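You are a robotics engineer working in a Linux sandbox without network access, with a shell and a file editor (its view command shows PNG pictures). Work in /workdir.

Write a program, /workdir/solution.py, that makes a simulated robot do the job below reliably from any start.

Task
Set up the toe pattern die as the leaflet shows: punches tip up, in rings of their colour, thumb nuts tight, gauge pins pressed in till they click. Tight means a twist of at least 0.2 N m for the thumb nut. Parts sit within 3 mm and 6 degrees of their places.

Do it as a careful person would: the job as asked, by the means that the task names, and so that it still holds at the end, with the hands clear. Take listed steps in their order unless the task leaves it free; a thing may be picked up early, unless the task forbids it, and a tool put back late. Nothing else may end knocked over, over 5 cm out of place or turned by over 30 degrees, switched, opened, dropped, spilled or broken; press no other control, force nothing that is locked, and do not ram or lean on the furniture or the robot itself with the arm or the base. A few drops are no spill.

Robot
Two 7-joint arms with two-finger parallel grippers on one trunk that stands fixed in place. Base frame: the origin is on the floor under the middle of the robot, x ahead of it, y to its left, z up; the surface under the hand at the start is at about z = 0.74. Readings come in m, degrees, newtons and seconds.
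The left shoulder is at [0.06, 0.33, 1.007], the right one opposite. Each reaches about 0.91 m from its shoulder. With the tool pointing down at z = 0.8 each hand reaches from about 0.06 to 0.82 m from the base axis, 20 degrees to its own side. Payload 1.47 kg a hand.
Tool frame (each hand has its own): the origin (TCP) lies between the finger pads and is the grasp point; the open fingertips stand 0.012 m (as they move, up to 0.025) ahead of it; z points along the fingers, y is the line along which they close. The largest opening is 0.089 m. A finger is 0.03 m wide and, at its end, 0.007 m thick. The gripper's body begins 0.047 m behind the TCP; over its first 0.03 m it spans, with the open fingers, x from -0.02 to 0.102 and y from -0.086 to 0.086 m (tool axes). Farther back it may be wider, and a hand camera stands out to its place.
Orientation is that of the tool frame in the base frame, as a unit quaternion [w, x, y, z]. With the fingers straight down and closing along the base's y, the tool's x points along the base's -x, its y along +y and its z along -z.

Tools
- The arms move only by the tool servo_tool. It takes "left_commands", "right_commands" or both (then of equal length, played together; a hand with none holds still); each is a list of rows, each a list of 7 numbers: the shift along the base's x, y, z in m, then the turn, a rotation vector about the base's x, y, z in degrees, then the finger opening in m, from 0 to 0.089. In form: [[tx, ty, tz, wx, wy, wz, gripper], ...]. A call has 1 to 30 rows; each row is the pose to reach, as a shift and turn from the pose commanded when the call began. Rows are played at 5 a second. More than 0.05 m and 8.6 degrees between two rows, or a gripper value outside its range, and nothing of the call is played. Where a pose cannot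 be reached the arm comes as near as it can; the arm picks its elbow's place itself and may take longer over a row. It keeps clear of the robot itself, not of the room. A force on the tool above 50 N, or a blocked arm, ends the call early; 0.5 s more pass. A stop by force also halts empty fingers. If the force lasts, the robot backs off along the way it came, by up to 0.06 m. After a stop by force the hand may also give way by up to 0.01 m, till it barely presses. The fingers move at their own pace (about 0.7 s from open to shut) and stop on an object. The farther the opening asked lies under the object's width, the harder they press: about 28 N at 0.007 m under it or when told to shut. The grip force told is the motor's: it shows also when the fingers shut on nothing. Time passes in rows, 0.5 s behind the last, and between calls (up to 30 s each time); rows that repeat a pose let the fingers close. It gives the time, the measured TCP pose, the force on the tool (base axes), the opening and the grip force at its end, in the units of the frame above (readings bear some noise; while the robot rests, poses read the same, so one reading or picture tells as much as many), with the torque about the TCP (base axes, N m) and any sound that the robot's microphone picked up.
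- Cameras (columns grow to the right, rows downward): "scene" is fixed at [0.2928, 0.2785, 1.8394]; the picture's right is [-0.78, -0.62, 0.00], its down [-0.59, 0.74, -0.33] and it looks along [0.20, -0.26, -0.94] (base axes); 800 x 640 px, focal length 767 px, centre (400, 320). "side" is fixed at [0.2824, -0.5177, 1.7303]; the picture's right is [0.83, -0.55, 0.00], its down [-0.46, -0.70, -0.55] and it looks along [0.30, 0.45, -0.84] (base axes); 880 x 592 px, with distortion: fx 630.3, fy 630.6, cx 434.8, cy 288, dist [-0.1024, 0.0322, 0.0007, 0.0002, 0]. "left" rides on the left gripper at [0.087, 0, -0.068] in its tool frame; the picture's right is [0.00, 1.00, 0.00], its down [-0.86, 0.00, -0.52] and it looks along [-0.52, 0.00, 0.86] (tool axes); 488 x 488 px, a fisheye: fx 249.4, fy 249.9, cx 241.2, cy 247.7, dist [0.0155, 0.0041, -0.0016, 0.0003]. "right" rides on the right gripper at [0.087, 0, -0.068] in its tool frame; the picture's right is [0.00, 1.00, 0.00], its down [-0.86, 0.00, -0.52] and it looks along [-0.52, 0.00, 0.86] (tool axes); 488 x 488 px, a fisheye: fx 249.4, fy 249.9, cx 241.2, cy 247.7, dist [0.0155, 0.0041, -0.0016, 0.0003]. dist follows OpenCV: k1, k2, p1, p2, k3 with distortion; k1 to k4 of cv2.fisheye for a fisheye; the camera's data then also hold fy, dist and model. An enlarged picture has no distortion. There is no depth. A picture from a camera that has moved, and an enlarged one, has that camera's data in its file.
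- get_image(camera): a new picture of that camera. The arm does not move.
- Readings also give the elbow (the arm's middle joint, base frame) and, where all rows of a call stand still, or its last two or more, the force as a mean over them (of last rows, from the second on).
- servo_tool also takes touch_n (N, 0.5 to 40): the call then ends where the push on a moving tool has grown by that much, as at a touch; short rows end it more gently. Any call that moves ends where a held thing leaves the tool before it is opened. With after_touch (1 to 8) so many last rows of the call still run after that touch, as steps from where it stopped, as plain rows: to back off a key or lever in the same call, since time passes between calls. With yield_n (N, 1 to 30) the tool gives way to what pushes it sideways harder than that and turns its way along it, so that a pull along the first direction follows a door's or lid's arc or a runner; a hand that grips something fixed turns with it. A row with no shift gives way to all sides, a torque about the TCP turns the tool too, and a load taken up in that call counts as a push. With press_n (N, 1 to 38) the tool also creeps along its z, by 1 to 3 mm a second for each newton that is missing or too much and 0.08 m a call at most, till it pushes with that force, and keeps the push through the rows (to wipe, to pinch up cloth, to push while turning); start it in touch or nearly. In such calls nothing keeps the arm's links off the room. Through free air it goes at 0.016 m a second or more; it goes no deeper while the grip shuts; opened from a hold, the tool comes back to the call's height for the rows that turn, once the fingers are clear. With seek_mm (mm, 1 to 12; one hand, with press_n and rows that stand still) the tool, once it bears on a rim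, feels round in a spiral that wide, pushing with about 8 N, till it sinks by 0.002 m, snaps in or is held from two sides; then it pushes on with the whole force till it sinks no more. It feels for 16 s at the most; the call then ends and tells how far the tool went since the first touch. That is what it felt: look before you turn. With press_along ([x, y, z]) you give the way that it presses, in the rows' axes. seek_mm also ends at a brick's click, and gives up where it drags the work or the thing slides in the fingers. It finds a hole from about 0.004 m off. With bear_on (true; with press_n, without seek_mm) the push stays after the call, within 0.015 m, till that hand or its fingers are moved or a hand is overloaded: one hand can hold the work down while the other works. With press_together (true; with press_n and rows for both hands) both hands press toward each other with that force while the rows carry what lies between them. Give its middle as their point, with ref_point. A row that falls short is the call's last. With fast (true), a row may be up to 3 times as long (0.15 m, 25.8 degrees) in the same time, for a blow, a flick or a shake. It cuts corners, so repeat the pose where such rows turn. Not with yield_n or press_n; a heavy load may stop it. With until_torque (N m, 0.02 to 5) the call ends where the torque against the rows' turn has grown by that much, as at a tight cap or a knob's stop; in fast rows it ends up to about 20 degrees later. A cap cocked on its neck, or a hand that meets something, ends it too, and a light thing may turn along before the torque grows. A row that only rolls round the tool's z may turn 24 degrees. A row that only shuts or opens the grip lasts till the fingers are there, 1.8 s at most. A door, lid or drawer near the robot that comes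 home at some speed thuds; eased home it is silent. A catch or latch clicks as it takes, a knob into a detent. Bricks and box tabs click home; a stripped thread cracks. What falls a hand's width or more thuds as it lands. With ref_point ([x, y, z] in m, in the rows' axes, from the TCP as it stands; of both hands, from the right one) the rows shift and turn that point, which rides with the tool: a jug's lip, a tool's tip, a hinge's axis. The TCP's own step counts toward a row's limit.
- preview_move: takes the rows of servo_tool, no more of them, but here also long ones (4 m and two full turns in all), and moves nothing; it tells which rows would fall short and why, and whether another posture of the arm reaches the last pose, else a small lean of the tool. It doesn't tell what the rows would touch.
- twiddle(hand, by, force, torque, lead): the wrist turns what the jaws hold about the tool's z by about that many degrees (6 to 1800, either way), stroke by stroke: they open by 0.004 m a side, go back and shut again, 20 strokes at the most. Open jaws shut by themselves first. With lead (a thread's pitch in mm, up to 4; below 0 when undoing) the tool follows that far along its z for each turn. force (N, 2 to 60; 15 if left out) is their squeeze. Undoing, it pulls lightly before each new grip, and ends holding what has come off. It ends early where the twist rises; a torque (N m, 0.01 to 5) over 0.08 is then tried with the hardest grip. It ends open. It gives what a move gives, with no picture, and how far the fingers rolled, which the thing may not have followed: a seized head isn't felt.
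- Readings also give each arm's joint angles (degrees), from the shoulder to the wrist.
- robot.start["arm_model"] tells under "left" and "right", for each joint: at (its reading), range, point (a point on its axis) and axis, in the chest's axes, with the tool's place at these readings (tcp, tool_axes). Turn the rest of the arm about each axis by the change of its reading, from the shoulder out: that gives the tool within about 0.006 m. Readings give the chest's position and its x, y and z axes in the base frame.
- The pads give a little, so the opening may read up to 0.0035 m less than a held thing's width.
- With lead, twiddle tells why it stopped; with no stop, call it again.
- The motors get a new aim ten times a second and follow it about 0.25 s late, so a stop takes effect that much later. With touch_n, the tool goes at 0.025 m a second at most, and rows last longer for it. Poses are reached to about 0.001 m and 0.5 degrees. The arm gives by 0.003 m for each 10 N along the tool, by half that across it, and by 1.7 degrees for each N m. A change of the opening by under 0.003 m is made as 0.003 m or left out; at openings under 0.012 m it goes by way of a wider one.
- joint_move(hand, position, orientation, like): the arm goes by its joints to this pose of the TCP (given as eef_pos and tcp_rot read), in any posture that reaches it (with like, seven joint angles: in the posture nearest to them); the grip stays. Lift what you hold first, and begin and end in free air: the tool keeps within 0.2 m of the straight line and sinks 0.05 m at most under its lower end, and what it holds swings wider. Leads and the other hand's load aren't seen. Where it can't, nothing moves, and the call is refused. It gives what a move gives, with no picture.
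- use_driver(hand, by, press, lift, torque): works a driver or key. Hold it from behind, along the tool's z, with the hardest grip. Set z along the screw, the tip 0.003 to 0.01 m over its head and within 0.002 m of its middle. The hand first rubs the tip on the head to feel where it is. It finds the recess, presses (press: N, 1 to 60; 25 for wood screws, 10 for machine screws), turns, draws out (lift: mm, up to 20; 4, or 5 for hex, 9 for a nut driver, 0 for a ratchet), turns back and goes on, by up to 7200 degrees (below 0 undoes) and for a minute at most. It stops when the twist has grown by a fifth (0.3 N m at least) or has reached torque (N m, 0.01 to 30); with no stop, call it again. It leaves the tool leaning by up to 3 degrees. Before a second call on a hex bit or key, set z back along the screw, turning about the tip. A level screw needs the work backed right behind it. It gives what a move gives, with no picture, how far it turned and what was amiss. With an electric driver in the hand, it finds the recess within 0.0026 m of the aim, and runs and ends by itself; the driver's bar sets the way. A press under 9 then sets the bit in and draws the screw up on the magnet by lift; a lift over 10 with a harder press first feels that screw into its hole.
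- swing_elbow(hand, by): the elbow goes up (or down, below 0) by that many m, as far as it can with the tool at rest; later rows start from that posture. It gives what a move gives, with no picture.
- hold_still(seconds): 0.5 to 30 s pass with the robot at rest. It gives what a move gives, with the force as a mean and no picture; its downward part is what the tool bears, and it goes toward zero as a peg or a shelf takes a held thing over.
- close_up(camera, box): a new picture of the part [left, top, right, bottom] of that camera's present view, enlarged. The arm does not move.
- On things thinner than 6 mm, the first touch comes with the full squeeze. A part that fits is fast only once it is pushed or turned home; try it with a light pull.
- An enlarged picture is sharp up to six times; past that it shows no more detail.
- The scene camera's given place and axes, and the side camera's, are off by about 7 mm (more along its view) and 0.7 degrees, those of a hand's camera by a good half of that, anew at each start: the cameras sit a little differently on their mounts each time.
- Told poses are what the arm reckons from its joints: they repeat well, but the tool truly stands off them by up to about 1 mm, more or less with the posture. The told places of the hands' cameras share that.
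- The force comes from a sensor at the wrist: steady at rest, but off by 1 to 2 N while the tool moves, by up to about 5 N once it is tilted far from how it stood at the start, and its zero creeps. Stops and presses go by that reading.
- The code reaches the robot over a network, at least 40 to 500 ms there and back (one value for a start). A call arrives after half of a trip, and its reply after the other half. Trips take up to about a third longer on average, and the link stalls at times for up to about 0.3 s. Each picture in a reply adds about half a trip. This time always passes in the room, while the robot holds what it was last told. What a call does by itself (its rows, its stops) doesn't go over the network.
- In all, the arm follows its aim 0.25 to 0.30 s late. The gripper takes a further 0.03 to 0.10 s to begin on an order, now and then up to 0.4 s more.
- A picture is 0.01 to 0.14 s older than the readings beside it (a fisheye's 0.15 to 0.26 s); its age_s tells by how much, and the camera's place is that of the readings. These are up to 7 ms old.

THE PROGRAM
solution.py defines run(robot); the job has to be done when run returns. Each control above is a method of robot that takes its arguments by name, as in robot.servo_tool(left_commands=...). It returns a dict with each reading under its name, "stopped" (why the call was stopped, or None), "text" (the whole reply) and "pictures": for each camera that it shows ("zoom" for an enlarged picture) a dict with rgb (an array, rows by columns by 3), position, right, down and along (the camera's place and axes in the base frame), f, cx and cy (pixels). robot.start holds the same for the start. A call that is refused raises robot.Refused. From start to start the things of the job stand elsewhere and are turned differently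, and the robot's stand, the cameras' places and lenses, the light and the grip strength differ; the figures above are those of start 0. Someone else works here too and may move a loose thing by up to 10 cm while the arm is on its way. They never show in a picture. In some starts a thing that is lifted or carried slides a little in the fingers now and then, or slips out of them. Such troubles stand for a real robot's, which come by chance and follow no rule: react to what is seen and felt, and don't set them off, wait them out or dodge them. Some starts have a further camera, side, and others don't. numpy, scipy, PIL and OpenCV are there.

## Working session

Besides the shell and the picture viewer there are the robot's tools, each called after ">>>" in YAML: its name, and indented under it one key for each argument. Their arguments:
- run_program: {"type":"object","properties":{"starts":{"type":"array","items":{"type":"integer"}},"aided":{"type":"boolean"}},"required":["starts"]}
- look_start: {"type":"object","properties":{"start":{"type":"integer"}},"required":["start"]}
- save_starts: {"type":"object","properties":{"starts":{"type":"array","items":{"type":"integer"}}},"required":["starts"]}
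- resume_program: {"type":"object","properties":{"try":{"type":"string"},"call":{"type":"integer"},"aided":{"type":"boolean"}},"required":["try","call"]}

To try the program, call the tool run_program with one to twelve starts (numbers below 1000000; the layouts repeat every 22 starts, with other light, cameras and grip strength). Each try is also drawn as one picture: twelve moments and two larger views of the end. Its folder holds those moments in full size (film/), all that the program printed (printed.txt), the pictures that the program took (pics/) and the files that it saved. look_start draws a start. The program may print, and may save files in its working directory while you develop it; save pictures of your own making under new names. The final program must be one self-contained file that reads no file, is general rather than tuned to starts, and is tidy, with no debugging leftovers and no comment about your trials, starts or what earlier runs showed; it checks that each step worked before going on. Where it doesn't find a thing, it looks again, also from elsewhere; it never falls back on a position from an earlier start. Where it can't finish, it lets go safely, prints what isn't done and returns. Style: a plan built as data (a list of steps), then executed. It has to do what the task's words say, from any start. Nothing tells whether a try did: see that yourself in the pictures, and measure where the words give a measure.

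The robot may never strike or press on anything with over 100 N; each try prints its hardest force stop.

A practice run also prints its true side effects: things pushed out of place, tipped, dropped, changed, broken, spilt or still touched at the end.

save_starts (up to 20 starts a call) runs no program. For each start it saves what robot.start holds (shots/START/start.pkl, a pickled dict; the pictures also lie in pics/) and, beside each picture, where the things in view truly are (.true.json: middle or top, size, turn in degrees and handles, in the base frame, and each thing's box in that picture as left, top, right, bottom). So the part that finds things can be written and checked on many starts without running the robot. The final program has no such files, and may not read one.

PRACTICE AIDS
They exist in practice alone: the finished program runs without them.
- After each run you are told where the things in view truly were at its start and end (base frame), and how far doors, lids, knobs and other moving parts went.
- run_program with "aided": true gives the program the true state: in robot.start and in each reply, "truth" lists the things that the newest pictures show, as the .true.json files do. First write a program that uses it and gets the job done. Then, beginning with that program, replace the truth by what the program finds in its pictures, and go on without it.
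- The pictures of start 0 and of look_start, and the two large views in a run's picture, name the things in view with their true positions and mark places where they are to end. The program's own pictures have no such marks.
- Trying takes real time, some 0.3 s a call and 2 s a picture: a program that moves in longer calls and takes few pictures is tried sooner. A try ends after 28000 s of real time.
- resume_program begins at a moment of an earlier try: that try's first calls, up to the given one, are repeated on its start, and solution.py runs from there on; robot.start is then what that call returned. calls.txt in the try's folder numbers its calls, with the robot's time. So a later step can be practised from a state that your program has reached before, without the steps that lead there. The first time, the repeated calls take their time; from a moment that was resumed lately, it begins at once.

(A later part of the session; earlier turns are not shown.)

View /workdir/tmp/a.png

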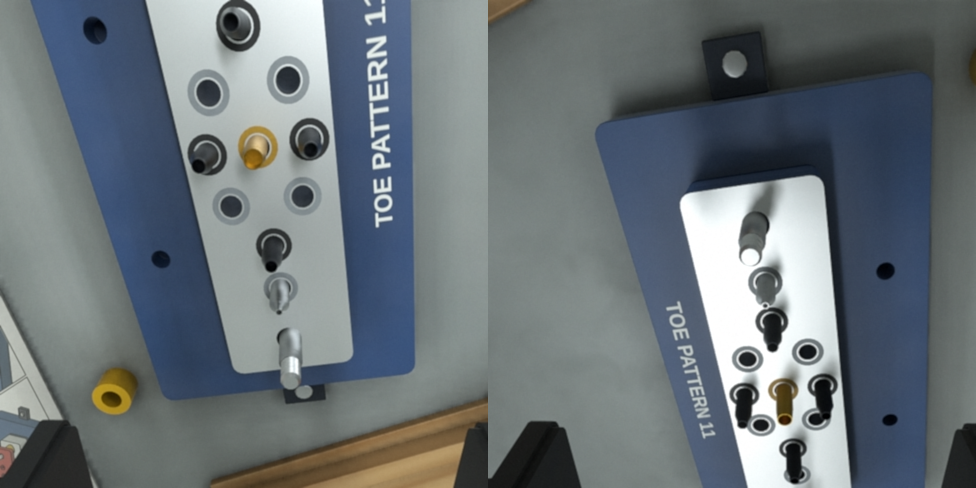

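```bash
cd /workdir && show(){ awk -v a=$2 -v b=$3 '/^  #[0-9]+/{n=substr($1,2)+0} n>=a&&n<=b' runs/$1/log.txt | grep -v "aim err" | sed -e 's/ j\[[^]]*\] ey[-0-9.]*//' -e "s/{'camera': //" | cut -c1-${4:-170}; }; declare -f show > tmp/show.sh; show 030_start2024 420 452 | grep -v close_up; echo ...; show 030_start2024 476 490 | grep -v close_up; echo ...; show 030_start2024 506 521 | grep -v close_up
```

```text
    f0420_186_thumb_nut sup 0.36/119 at [684.36, -471.59, 740.11] yaw 0.00 d [-1.75, -0.95, 0.11, 0.01, -0.01, -0.0]
  #421 t923 servo r 2  p[684.2, -471.3, 793.3] g44.5 F[-0.3, -0.2, -0.2] 
  #422 t924 servo r 6 {'touch_n': 5} p[684.6, -471.6, 772.2] g44.5 F[0.0, -0.5, 0.3] 
  #423 t926 servo r 3  p[684.5, -471.7, 772.1] g29.1 F[-0.1, -0.5, 0.5] 
  #424 t927 servo r 3  p[684.0, -471.6, 793.6] g29.1 F[0.2, -0.5, -0.5] 
  #425 t934 servo r 30  p[643.5, -241.4, 853.3] g29.1 F[0.0, -0.9, 0.0] 
  #426 t940 servo r 28  p[617.0, -93.6, 870.3] g29.1 F[-0.1, -0.5, -0.5] 
    f0427_187_thumb_nut sup 0.31/108 at [617.28, -94.43, 840.35] yaw 30.10 d [0.04, -0.94, 2.04, 1.16, 1.99, -0.01]
    f0428_188_die sup 0.93/129 at [624.38, -11.83, 740.19] yaw 0.18 d [-0.07, -0.1, 0.19, 0.04, 0.07, -0.07]
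  -- let_down target [617.23, -93.89, 812.15] drop 0.0 att [30.1, -0.0, -0.1] hold [-0.17, -0.02, 31.99, -178.32, 23.57, 0.01]
  #429 t943 servo r 5 {'touch_n': 6} p[617.4, -93.7, 853.0] g29.1 F[0.3, -1.0, -0.1] 
  #430 t944 servo r 3  p[617.5, -93.9, 851.9] g29.1 F[-0.1, -0.4, -0.3] 
  #431 t946 servo r 5 {'touch_n': 5} p[618.4, -93.4, 848.3] g29.1 F[-0.2, -0.4, 0.0] ["stopped in row 5 (right hand): the force on the tool changed by as much as was aske
  #432 t947 servo r 3  p[617.3, -93.2, 852.2] g29.1 F[-0.3, -0.5, -0.6] 
  #433 t949 servo r 5 {'touch_n': 5} p[617.6, -93.8, 848.3] g29.1 F[0.0, -0.5, 0.7] ["stopped in row 5 (right hand): the force on the tool changed by as much as was asked
  #434 t950 servo r 3  p[619.9, -92.8, 851.6] g29.1 F[-0.1, -0.6, -0.6] 
  #435 t952 servo r 5 {'touch_n': 5} p[619.3, -92.6, 848.0] g29.1 F[0.2, -0.6, 0.5] ["stopped in row 5 (right hand): the force on the tool changed by as much as was asked
  #436 t953 servo r 3  p[618.4, -92.9, 852.0] g29.1 F[0.1, -0.7, -0.4] 
  #437 t955 servo r 5 {'touch_n': 5} p[617.5, -92.6, 847.7] g29.1 F[0.2, -0.6, 0.4] ["stopped in row 5 (right hand): the force on the tool changed by as much as was asked
  #438 t956 servo r 3  p[618.6, -94.7, 851.5] g29.1 F[0.0, -0.5, -0.2] 
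  #439 t958 servo r 5 {'touch_n': 5} p[618.6, -94.7, 847.9] g29.1 F[-0.3, -0.9, 0.4] ["stopped in row 5 (right hand): the force on the tool changed by as much as was aske
  #440 t960 servo r 3  p[616.8, -94.4, 852.3] g29.1 F[-0.1, -0.7, -0.2] 
  #441 t961 servo r 5 {'touch_n': 5} p[618.0, -94.2, 847.7] g29.1 F[0.0, -0.6, 0.6] ["stopped in row 5 (right hand): the force on the tool changed by as much as was asked
  #442 t963 servo r 3  p[621.0, -92.0, 851.7] g29.1 F[-0.3, -0.8, -0.2] 
  #443 t965 servo r 5 {'touch_n': 5} p[622.0, -91.8, 847.9] g29.1 F[-0.2, -0.6, 0.9] ["stopped in row 5 (right hand): the force on the tool changed by as much as was aske
  #444 t967 servo r 9  p[620.2, -93.2, 870.3] g29.1 F[-0.4, -0.3, -0.2] 
    f0445_189_thumb_nut sup 0.43/101 at [617.44, -94.37, 839.36] yaw 0.35 d [-2.77, -1.23, 1.07, -0.53, 9.2, -0.04]
    f0446_190_die sup 0.99/136 at [623.54, -11.76, 740.21] yaw 0.15 d [-0.91, -0.04, 0.21, -0.04, 0.05, -0.1]
  -- let_down target [616.32, -93.74, 812.27] drop 0.0 att [0.1, -0.0, -0.2] hold [-0.17, -0.02, 31.99, -178.32, 23.57, 0.01]
  #447 t970 servo r 5 {'touch_n': 6} p[619.0, -92.9, 852.9] g29.1 F[-0.2, -0.6, -0.2] 
  #448 t971 servo r 3  p[618.8, -92.7, 851.7] g29.1 F[-0.1, -0.7, -0.3] 
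  #449 t973 servo r 5 {'touch_n': 5} p[618.8, -92.4, 847.4] g29.1 F[0.1, -0.3, 0.5] ["stopped in row 5 (right hand): the force on the tool changed by as much as was asked
  #450 t974 servo r 3  p[617.4, -93.0, 851.2] g29.1 F[-0.1, -0.5, -0.1] 
  #451 t976 servo r 5 {'touch_n': 5} p[618.4, -93.2, 847.5] g29.1 F[0.6, -0.6, 0.6] ["stopped in row 5 (right hand): the force on the tool changed by as much as was asked
  #452 t977 servo r 3  p[620.2, -93.1, 851.6] g29.1 F[-0.1, -0.7, -0.1] 
...
  #476 t1014 servo r 3  p[618.4, -94.7, 852.2] g29.1 F[-0.2, -0.1, -0.5] 
  #477 t1016 servo r 5 {'touch_n': 5} p[619.5, -93.1, 847.4] g29.1 F[0.5, 0.0, 0.9] ["stopped in row 5 (right hand): the force on the tool changed by as much as was asked
  #478 t1017 servo r 3  p[621.0, -90.0, 851.0] g29.1 F[0.0, -0.6, -0.1] 
  #479 t1019 servo r 5 {'touch_n': 5} p[621.1, -90.0, 847.4] g29.1 F[0.3, -0.3, 1.0] ["stopped in row 5 (right hand): the force on the tool changed by as much as was aske
>> Setback: the thumb nut does not go in
  #480 t1021 servo r 7  p[620.7, -89.6, 892.1] g29.1 F[0.1, -0.5, -0.5] 
  #481 t1028 servo r 30  p[502.4, -10.0, 793.4] g29.1 F[0.1, -0.4, -0.5] 
    f0482_193_thumb_nut sup 0.39/110 at [505.07, -10.61, 763.6] yaw 29.74 d [1.73, -1.51, 2.14, -0.23, -4.0, -0.04]
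  -- let_down target [500.0, -11.72, 740.0] drop 0.0 att [29.9, 0.0, -0.1] hold [-0.17, -0.02, 31.99, -178.32, 23.57, 0.01]
  #483 t1030 servo r 5 {'touch_n': 6} p[502.4, -10.0, 775.9] g29.1 F[0.0, -0.1, -0.3] 
  #484 t1032 servo r 3  p[502.5, -10.1, 774.7] g29.1 F[0.2, -0.8, -0.1] 
  #485 t1033 servo r 3 {'touch_n': 5} p[501.7, -10.2, 772.6] g29.1 F[-0.3, -0.4, 0.8] ["stopped in row 3 (right hand): the force on the tool changed by as much as was ask
  #486 t1034 servo r 3  p[501.7, -10.1, 772.6] g36.7 F[0.1, 0.1, 0.2] 
  #487 t1036 servo r 4  p[501.8, -9.9, 817.8] g36.7 F[-0.1, -0.2, 0.0] 
  #488 t1037 servo l 3  p[490.1, 259.1, 1040.4] g88.5 F[-0.2, 0.1, -0.4] 
  #489 t1039 servo l 7  p[590.0, 168.6, 1010.3] g88.5 F[-0.4, 0.0, -0.2] 
  #490 t1040 servo r 2  p[501.7, -10.8, 871.3] g36.7 F[-0.2, -0.6, -0.4] 
...
    f0506_218_small_punch sup 0.21/142 at [568.37, -271.35, 744.89] yaw 0.76 d [-0.96, -1.17, 0.03, -0.27, 0.1, -0.0]
    f0506_219_gauge_pin sup 0.15/110 at [572.85, -269.84, 744.98] yaw 0.82 d [3.55, 0.29, 0.12, 3.38, -1.82, 0.0]
    f0507_220_small_punch sup 0.11/141 at [570.29, -231.33, 744.74] yaw 0.76 d [1.51, -1.17, -0.12, 0.0, -0.03, 0.0]
    f0507_221_gauge_pin sup 0.10/121 at [575.79, -232.66, 745.09] yaw 0.87 d [6.98, -2.58, 0.23, 3.38, -3.62, -0.0]
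    f0508_222_small_punch sup 0.18/141 at [611.25, -388.64, 744.77] yaw 0.76 d [0.36, 0.99, -0.09, -0.04, 0.14, 0.0]
    f0508_223_gauge_pin sup 0.89/108 at [610.1, -390.32, 744.69] yaw 0.77 d [-0.81, -0.68, -0.17, -0.52, 0.36, 0.0]
    f0509_224_small_punch sup 0.14/145 at [610.37, -349.89, 744.87] yaw 0.76 d [-0.01, -0.26, 0.01, 0.45, 0.32, 0.0]
    f0509_225_gauge_pin sup 0.08/109 at [607.68, -345.42, 745.28] yaw 0.69 d [-2.63, 4.25, 0.42, -1.28, -6.3, 0.0]
    f0510_226_small_punch sup 0.08/144 at [610.5, -309.71, 744.83] yaw 0.76 d [0.66, -0.08, -0.03, -0.18, 0.1, -0.0]
    f0510_227_gauge_pin sup 0.08/112 at [611.01, -314.3, 746.15] yaw 0.19 d [1.11, -4.68, 1.29, -7.76, -8.49, -0.0]
    f0511_228_small_punch sup 0.13/144 at [610.81, -270.68, 744.8] yaw 0.76 d [1.49, -1.06, -0.06, 0.07, 0.05, -0.0]
    f0511_229_gauge_pin sup 0.11/106 at [615.1, -272.98, 744.9] yaw 0.75 d [5.75, -3.41, 0.04, -1.06, -1.94, 0.0]
    f0512_230_small_punch sup 0.18/141 at [610.1, -231.12, 744.74] yaw 0.76 d [1.31, -1.5, -0.12, 0.07, -0.23, 0.0]
    f0512_231_gauge_pin sup 0.75/108 at [608.48, -229.12, 744.71] yaw 0.76 d [-0.28, 0.52, -0.15, 0.55, 0.41, 0.0]
      die [624.5, -11.7, 740.0] yaw 0.3 
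      stud [616.6, 70.2, 760.0] yaw 0.3 
      stud [617.3, -93.8, 760.0] yaw 0.3 
      lug [617.6, -149.8, 740.0] yaw 0.3 
      lug [616.3, 126.2, 740.0] yaw 0.3 
      rack [619.4, 324.9, 740.0] yaw 26.9 
      rail [589.0, 384.6, 740.0] yaw 26.9 
      rail [649.7, 265.2, 740.0] yaw 26.9 
      backing plate [617.0, -11.8, 760.0] yaw 0.3 placed
      punch holder [617.0, -11.8, 764.0] yaw 0.3 placed
      large punch [617.0, -11.8, 764.0] yaw 30.3 placed
      medium punch [636.0, -11.7, 764.0] yaw 15.3 placed
      medium punch [598.0, -11.8, 764.0] yaw 45.3 placed
      medium punch [616.8, 26.2, 764.0] yaw 30.3 placed
      medium punch [617.1, -49.8, 764.0] yaw 30.3 placed
      small punch [616.7, 45.2, 764.0] yaw 90.3 placed
      small punch [617.2, -68.8, 764.0] yaw 90.3 placed
      small punch [630.9, 8.3, 764.0] yaw 30.3 placed
      small punch [631.0, -31.7, 764.0] yaw 60.3 placed
      small punch [602.9, 8.2, 764.0] yaw 75.3 placed
      small punch [603.0, -31.8, 764.0] yaw 30.3 placed
      spring [616.6, 70.2, 782.0] yaw -29.7 placed
      spring [617.3, -93.8, 782.0] yaw 0.3 placed
      stripper plate [617.0, -11.8, 798.0] yaw 0.3 placed
      thumb nut [616.6, 70.2, 804.0] yaw 0.3 placed
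      thumb nut [500.0, -11.7, 740.0] yaw 45.0 
      leaflet [760.7, -40.6, 740.0] yaw -0.4 
      block [569.8, -310.2, 739.9] yaw 0.8 
      gauge pin [610.9, -389.6, 744.9] yaw 0.8 
      gauge pin [608.8, -229.6, 744.9] yaw 0.8 
  -- choose thumb nut at [500.0, -11.7, 740.0] left att [-45.0, 2.0, -0.0] gap 29/45 cost 4.2  cpu 0.1
  #513 t1062 servo r 9  p[460.8, -330.7, 1039.4] g88.8 F[0.5, -0.7, 0.7] 
  #514 t1066 servo l 13  p[499.8, -11.9, 817.5] g44.5 F[-0.5, -0.1, -0.1] 
    f0515_232_thumb_nut sup 0.27/118 at [498.52, -13.87, 740.11] yaw 45.00 d [-2.56, -0.47, 0.11, 0.01, -0.02, -0.0]
  #516 t1068 servo l 2  p[499.8, -11.8, 872.6] g44.5 F[-0.4, 0.2, -0.3] 
  #517 t1070 servo l 8  p[500.3, -10.9, 872.5] g44.5 F[-0.3, 0.3, -0.3] 
    f0518_233_thumb_nut sup 0.31/118 at [498.56, -8.66, 740.02] yaw 45.00 d [1.15, 3.19, 0.02, 0.02, 0.01, -0.0]
  #519 t1074 servo l 7  p[498.5, -8.7, 794.6] g44.5 F[-0.9, -0.1, -0.1] 
  #520 t1076 servo l 6 {'touch_n': 5} p[498.3, -9.0, 779.3] g44.5 F[-0.5, 0.8, 0.2] ["stopped in row 6 (left hand): the force on the tool changed by as much as was asked;
>> Setback: the fingers met something beside the thumb nut
  #521 t1077 servo l 3  p[498.2, -9.5, 779.6] g49.3 F[-0.7, 0.4, -0.1] 
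```

```bash
cd /workdir && export OMP_NUM_THREADS=1 && cat > tmp/mont.py <<'E'
import sys,glob,cv2,numpy as np
run=sys.argv[1]; ims=[]; S=int(sys.argv[2])
for a in sys.argv[3:]:
    r=run
    if ':' in a: r,a=a.split(':')
    fs=sorted(glob.glob(f'runs/{r}/s{int(a[1:]):04d}.jpg') if a[0]=='s' else glob.glob(f'runs/{r}/f{int(a):04d}_*.jpg'))
    for f in fs[:1]:
        im=cv2.imread(f); parts=[im[:,:488],im[:,488:]] if a[0]=='s' else [im]
        for p in parts:
            p=cv2.resize(p,(S,S),interpolation=cv2.INTER_AREA); cv2.putText(p,a,(2,14),0,0.5,(0,255,255),1); ims.append(p)
n=max(1,1500//S); n=min(n,len(ims)); ims+=[ims[0]*0]*(-len(ims)%n)
cv2.imwrite('tmp/a.png',np.vstack([np.hstack(ims[i:i+n]) for i in range(0,len(ims),n)]))
E
. tmp/show.sh; show 030_start2024 404 420 | grep -E "sighting|f0"; show 030_start2024 530 585 | grep -E "choose|thumb_nut|twidd|let_down|>>" | cut -c1-220;  python3 tmp/mont.py 030_start2024 300 s413 s418 420 427 515 518 $(grep -oE "f05[4-7][0-9]_[0-9]+_thumb" runs/030_start2024/log.txt | cut -c2-5 | sed 's/^0//' | head -7)
```

```text
  -- sighting thumb nut 0.09 at [685.5, -476.0, 754.3] tilt 90 yaw 76
  -- sighting thumb nut -0.00 at [685.5, -476.0, 754.3] tilt 90 yaw -104
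  -- sighting thumb nut 0.01 at [612.9, -398.2, 767.5] tilt 180 yaw 0
  -- sighting thumb nut 0.01 at [614.6, -401.7, 767.5] tilt 0 yaw -0
    f0420_186_thumb_nut sup 0.36/119 at [684.36, -471.59, 740.11] yaw 0.00 d [-1.75, -0.95, 0.11, 0.01, -0.01, -0.0]
  -- choose thumb nut at [498.6, -8.7, 740.0] left att [-15.0, 2.0, -0.0] gap 29/45 cost 4.5  cpu 0.1
    f0550_272_thumb_nut sup 0.79/118 at [497.66, -1.26, 739.78] yaw 45.00 d [4.59, 5.86, -0.24, -0.02, 0.0, -0.0]
  -- choose thumb nut at [497.7, -1.3, 739.8] left att [-15.0, 2.0, -0.0] gap 29/45 cost 4.5  cpu 0.1
    f0553_273_thumb_nut sup 0.76/118 at [497.76, -1.26, 739.77] yaw 45.00 d [0.07, -0.07, -0.01, 0.0, 0.02, 0.0]
    f0559_274_thumb_nut sup 0.88/97 at [617.18, -94.0, 838.48] yaw -29.55 d [-0.6, 0.65, -0.39, -0.18, 0.18, 0.0]
  -- let_down target [616.49, -91.58, 812.03] drop 0.0 att [-30.3, 2.5, 0.1] hold [-1.92, -0.64, 32.07, -154.96, 89.58, -3.43]
    f0566_276_thumb_nut sup 0.77/118 at [617.16, -91.7, 811.47] yaw 30.25 d [0.9, 1.85, -0.53, -0.13, -0.17, 0.0]
    f0569_277_thumb_nut sup 0.90/118 at [617.42, -93.41, 811.52] yaw 30.25 d [0.27, 0.24, -0.48, -0.07, -0.13, -0.0]
  #572 t1208 twidd r 0 {'hand': 'right', 'by': 1800, 'torque': 0.32, 'lead': 1.25} p[617.3, -92.6, 838.1] g41.2 F[-0.2, -0.4, 0.6] ['fingers rolled: 1080.0', 'strokes: 7'
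  #573 t1268 twidd r 0 {'hand': 'right', 'by': 1800, 'torque': 0.32, 'lead': 1.25} p[617.3, -92.4, 834.9] g41.2 F[-0.1, -0.2, 0.2] ['fingers rolled: 900.0', 'strokes: 6']
  #574 t1300 twidd r 0 {'hand': 'right', 'by': 1800, 'torque': 0.32, 'lead': 1.25} p[616.8, -92.2, 834.5] g41.2 F[-0.2, -0.6, 0.3] ['fingers rolled: 208.0', 'strokes: 4',
    f0576_278_thumb_nut sup 0.92/118 at [617.24, -93.4, 803.55] yaw 0.25 d [-0.08, 0.35, -0.45, -0.31, 0.56, -0.0]
  -- choose gauge pin at [608.5, -229.5, 745.1] right att [16.0, 4.0, -0.0] gap 14/30 cost 4.9  cpu 0.1
```

View /workdir/tmp/a.png

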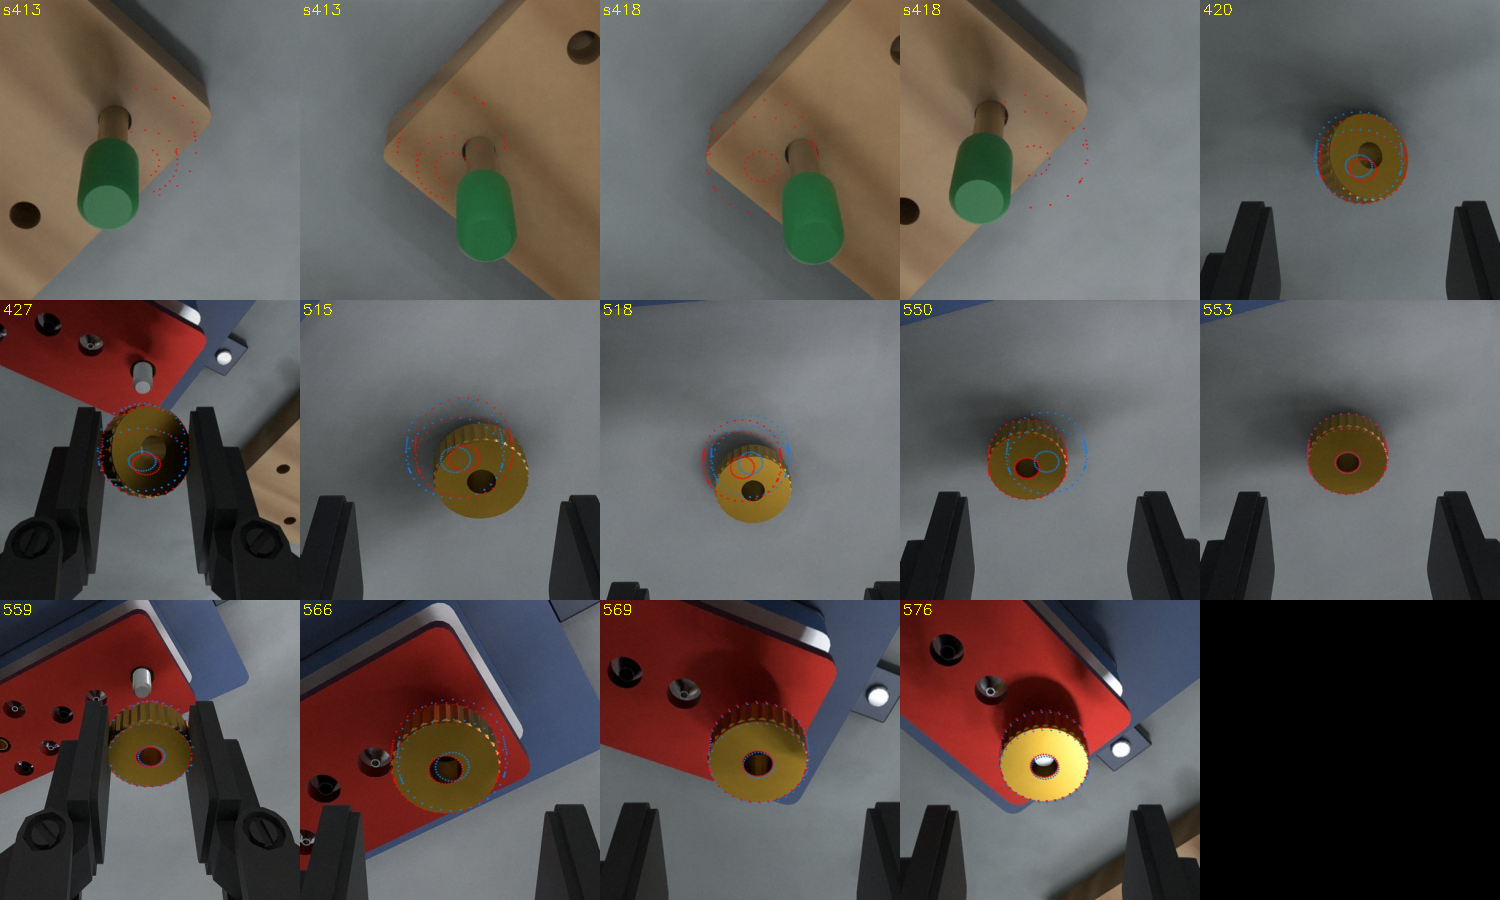

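```bash
cd /workdir && . tmp/show.sh; show 030_start2024 599 607 230 | grep -v close_up; echo ...; show 030_start2025 415 450 200| grep -v close_up | cut -c1-150; python3 tmp/mont.py 030_start2024 300 s599 $(grep -oE "f060[0-7]_[0-9]+_gauge" runs/030_start2024/log.txt | cut -c3-5) 030_start2025:s415 $(grep -oE "f04[1-4][0-9]_[0-9]+_thumb" runs/030_start2025/log.txt | cut -c3-5 | sed 's/^/030_start2025:/')
```

```text
  -- sighting gauge pin 0.47 at [581.5, -232.9, 763.7] tilt 86 yaw -152
  -- sighting gauge pin 0.32 at [581.0, -233.5, 764.4] tilt 94 yaw 30
>> found gauge pin [582.0, -233.0, 764.0] tilt 86
==== state f599 at call 599, real 1592 s, cpu 74 s
  -- choose gauge pin at [609.2, -218.0, 761.5] right att [28.0, -4.0, -0.0] gap 8/20 cost 31.8 HANDOVER [500.0, -77.0, 801.0] cpu 0.4
  #600 t1357 servo r 15  p[599.4, -222.9, 830.2] g19.6 F[-0.2, -0.3, 0.0] 
    f0601_281_gauge_pin sup 0.81/124 at [608.62, -218.12, 761.49] yaw -151.75 d [0.02, -0.15, 0.56, 0.0, -0.03, -0.0]
  #602 t1359 servo r 2  p[598.1, -224.0, 807.3] g19.6 F[-0.1, -0.5, 0.3] 
  #603 t1362 servo r 12 {'touch_n': 5} p[598.4, -224.1, 783.5] g19.6 F[-1.0, -0.4, 0.7] ["stopped in row 12 (right hand): the force on the tool changed by as much as was asked; the commanded pose now lies on the row's line, as far
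  #604 t1363 servo r 1  p[598.5, -224.1, 783.5] g19.6 F[-0.9, -0.5, 0.5] 
  #605 t1364 servo r 3  p[598.5, -224.1, 783.4] g8.1 F[-0.6, -0.3, 0.2] 
  #606 t1366 servo r 3  p[598.2, -223.6, 806.1] g8.1 F[-0.3, -0.2, 0.2] 
  #607 t1370 servo r 28  p[523.3, -113.3, 799.8] g0.0 F[0.3, -0.4, -0.2] ['stopped in row 19 (right hand): the held thing left the tool; the commanded pose is now the measured one']
>> Setback: the gauge pin slipped out of the fingers
...
  -- sighting thumb nut 0.35 at [712.9, -75.1, 774.3] tilt 90 yaw 2
  -- sighting thumb nut 0.04 at [712.2, -75.0, 774.3] tilt 90 yaw -180
>> found thumb nut [713.0, -75.0, 774.0] tilt 90
==== state f415 at call 415, real 860 s, cpu 43 s
  -- choose thumb nut at [703.9, -75.4, 774.3] right att [2.0, -0.0, 0.0] gap 29/45 cost 15.2 STOPOVER ([500.0, -69.0, 754.0], 90) cpu 1.1
  #416 t777 servo r 19  p[715.3, -75.1, 835.7] g44.4 F[0.3, 0.0, 0.1] 
    f0417_183_thumb_nut sup 0.75/136 at [703.65, -75.42, 774.51] yaw 3.45 d [-0.22, -0.02, -0.23, -1.54, 0.01, -0.0]
  #418 t780 servo r 2  p[716.2, -75.0, 812.8] g44.4 F[0.1, 0.1, -0.1] 
  #419 t782 servo r 6 {'touch_n': 5} p[715.3, -74.9, 789.9] g44.4 F[0.1, 0.1, 0.1] 
  #420 t784 servo r 3  p[715.5, -74.9, 790.2] g26.4 F[0.4, 0.2, 0.2] 
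  #421 t785 servo r 3  p[715.2, -74.8, 811.9] g26.4 F[0.6, 0.2, -0.6] 
  #422 t792 servo r 30  p[500.3, -57.2, 783.3] g26.4 F[0.6, 0.6, -0.4] 
  #423 t794 servo r 3  p[499.6, -57.1, 792.1] g26.4 F[0.3, 0.0, -1.0] 
  -- let_down target [500.0, -68.8, 754.3] drop 0.0 att [89.8, 0.0, 0.1] hold [-11.87, 0.04, 15.69, 127.08, -0.15, 127.12]
  #424 t795 servo r 5 {'touch_n': 6} p[499.9, -56.8, 773.9] g26.4 F[0.2, 0.1, -0.5] 
  #425 t796 servo r 3  p[500.1, -56.7, 772.7] g26.4 F[0.1, 0.1, -0.5] 
  #426 t798 servo r 3 {'touch_n': 5} p[500.0, -56.9, 770.1] g26.4 F[0.4, -0.1, 0.0] ["stopped in row 3 (right hand): the force on the tool changed by 
  #427 t799 servo r 3  p[500.0, -56.9, 770.1] g34.8 F[0.3, 0.2, 0.0] 
  #428 t801 servo r 4  p[499.3, -56.9, 815.0] g34.8 F[0.3, -0.1, -0.2] 
  -- choose thumb nut at [500.0, -68.8, 754.3] right att [90.0, -25.0, -0.0] gap 29/45 cost 35.5 STOPOVER ([500.0, -60.0, 740.0], 0) cpu 0.5
  #429 t802 servo r 2  p[499.3, -57.1, 872.6] g34.8 F[0.3, 0.1, 0.4] 
  #430 t805 servo r 8  p[500.2, -42.8, 817.4] g44.8 F[0.3, 0.1, 0.2] 
    f0431_184_thumb_nut sup 0.83/122 at [500.59, -67.99, 753.95] yaw 89.88 d [0.35, -0.59, 0.82, 0.12, 0.07, 0.0]
  #432 t807 servo r 2  p[500.2, -41.5, 794.4] g44.8 F[0.2, 0.3, 0.0] 
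  #433 t808 servo r 6 {'touch_n': 5} p[500.4, -41.3, 772.2] g44.8 F[0.3, 0.1, 0.2] 
  #434 t810 servo r 3  p[500.3, -41.4, 772.3] g26.8 F[0.0, 0.1, 0.2] 
  #435 t812 servo r 3  p[500.5, -41.4, 795.0] g26.8 F[0.2, -0.1, -0.4] 
  #436 t818 servo r 29  p[481.9, -55.1, 788.9] g26.8 F[0.3, 0.2, -0.5] 
    f0437_185_thumb_nut sup 0.92/95 at [501.62, -59.24, 760.82] yaw -14.91 d [1.76, 1.01, -1.5, 0.21, -2.17, 0.01]
  -- let_down target [500.0, -59.8, 740.0] drop 0.0 att [-14.3, 62.7, -0.7] hold [-16.88, -1.04, 30.14, -153.44, -0.28, -93.55]
  #438 t820 servo r 5 {'touch_n': 6} p[481.3, -56.1, 772.9] g26.8 F[0.5, 0.2, -0.5] 
  #439 t822 servo r 3  p[481.4, -56.1, 771.7] g26.8 F[0.5, 0.1, -0.4] 
  #440 t823 servo r 3 {'touch_n': 5} p[481.8, -55.3, 767.9] g26.8 F[0.7, -1.2, 2.8] 
  #441 t824 servo r 3  p[482.1, -55.5, 767.0] g34.8 F[0.2, 0.1, 0.2] 
  #442 t826 servo r 4  p[481.1, -55.9, 811.3] g34.8 F[0.3, 0.2, 0.2] 
  -- choose thumb nut at [500.0, -59.8, 740.0] left att [-45.0, -0.0, -0.0] gap 29/45 cost 3.1  cpu 0.0
  #443 t827 servo r 2  p[481.2, -55.6, 871.4] g34.8 F[0.5, 0.1, 0.9] 
  #444 t830 servo r 12  p[460.1, -379.5, 1039.6] g34.8 F[0.3, 0.4, 0.3] 
  #445 t833 joint r 0 {'hand': 'right', 'position': [0.46, -0.3798016628375854, 1.04], 'orientation': [5.914589856893348e-17, 0.9659258262890682, -1.5
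  #446 t836 servo l 13  p[499.4, -59.7, 817.0] g44.8 F[-0.5, -0.2, -0.3] 
    f0447_186_thumb_nut sup 0.81/118 at [499.7, -60.79, 739.68] yaw -15.00 d [-0.03, -1.03, -0.32, -0.0, -0.03, 0.0]
  #448 t838 servo l 2  p[500.2, -61.1, 793.9] g44.8 F[-0.2, -0.2, 0.2] 
  #449 t840 servo l 6 {'touch_n': 5} p[499.7, -61.0, 771.6] g44.8 F[-0.5, 0.0, -0.1] 
  #450 t841 servo l 3  p[499.7, -61.0, 771.7] g0.0 F[-0.2, 0.0, -0.1] 
>> Setback: the fingers missed the thumb nut
```

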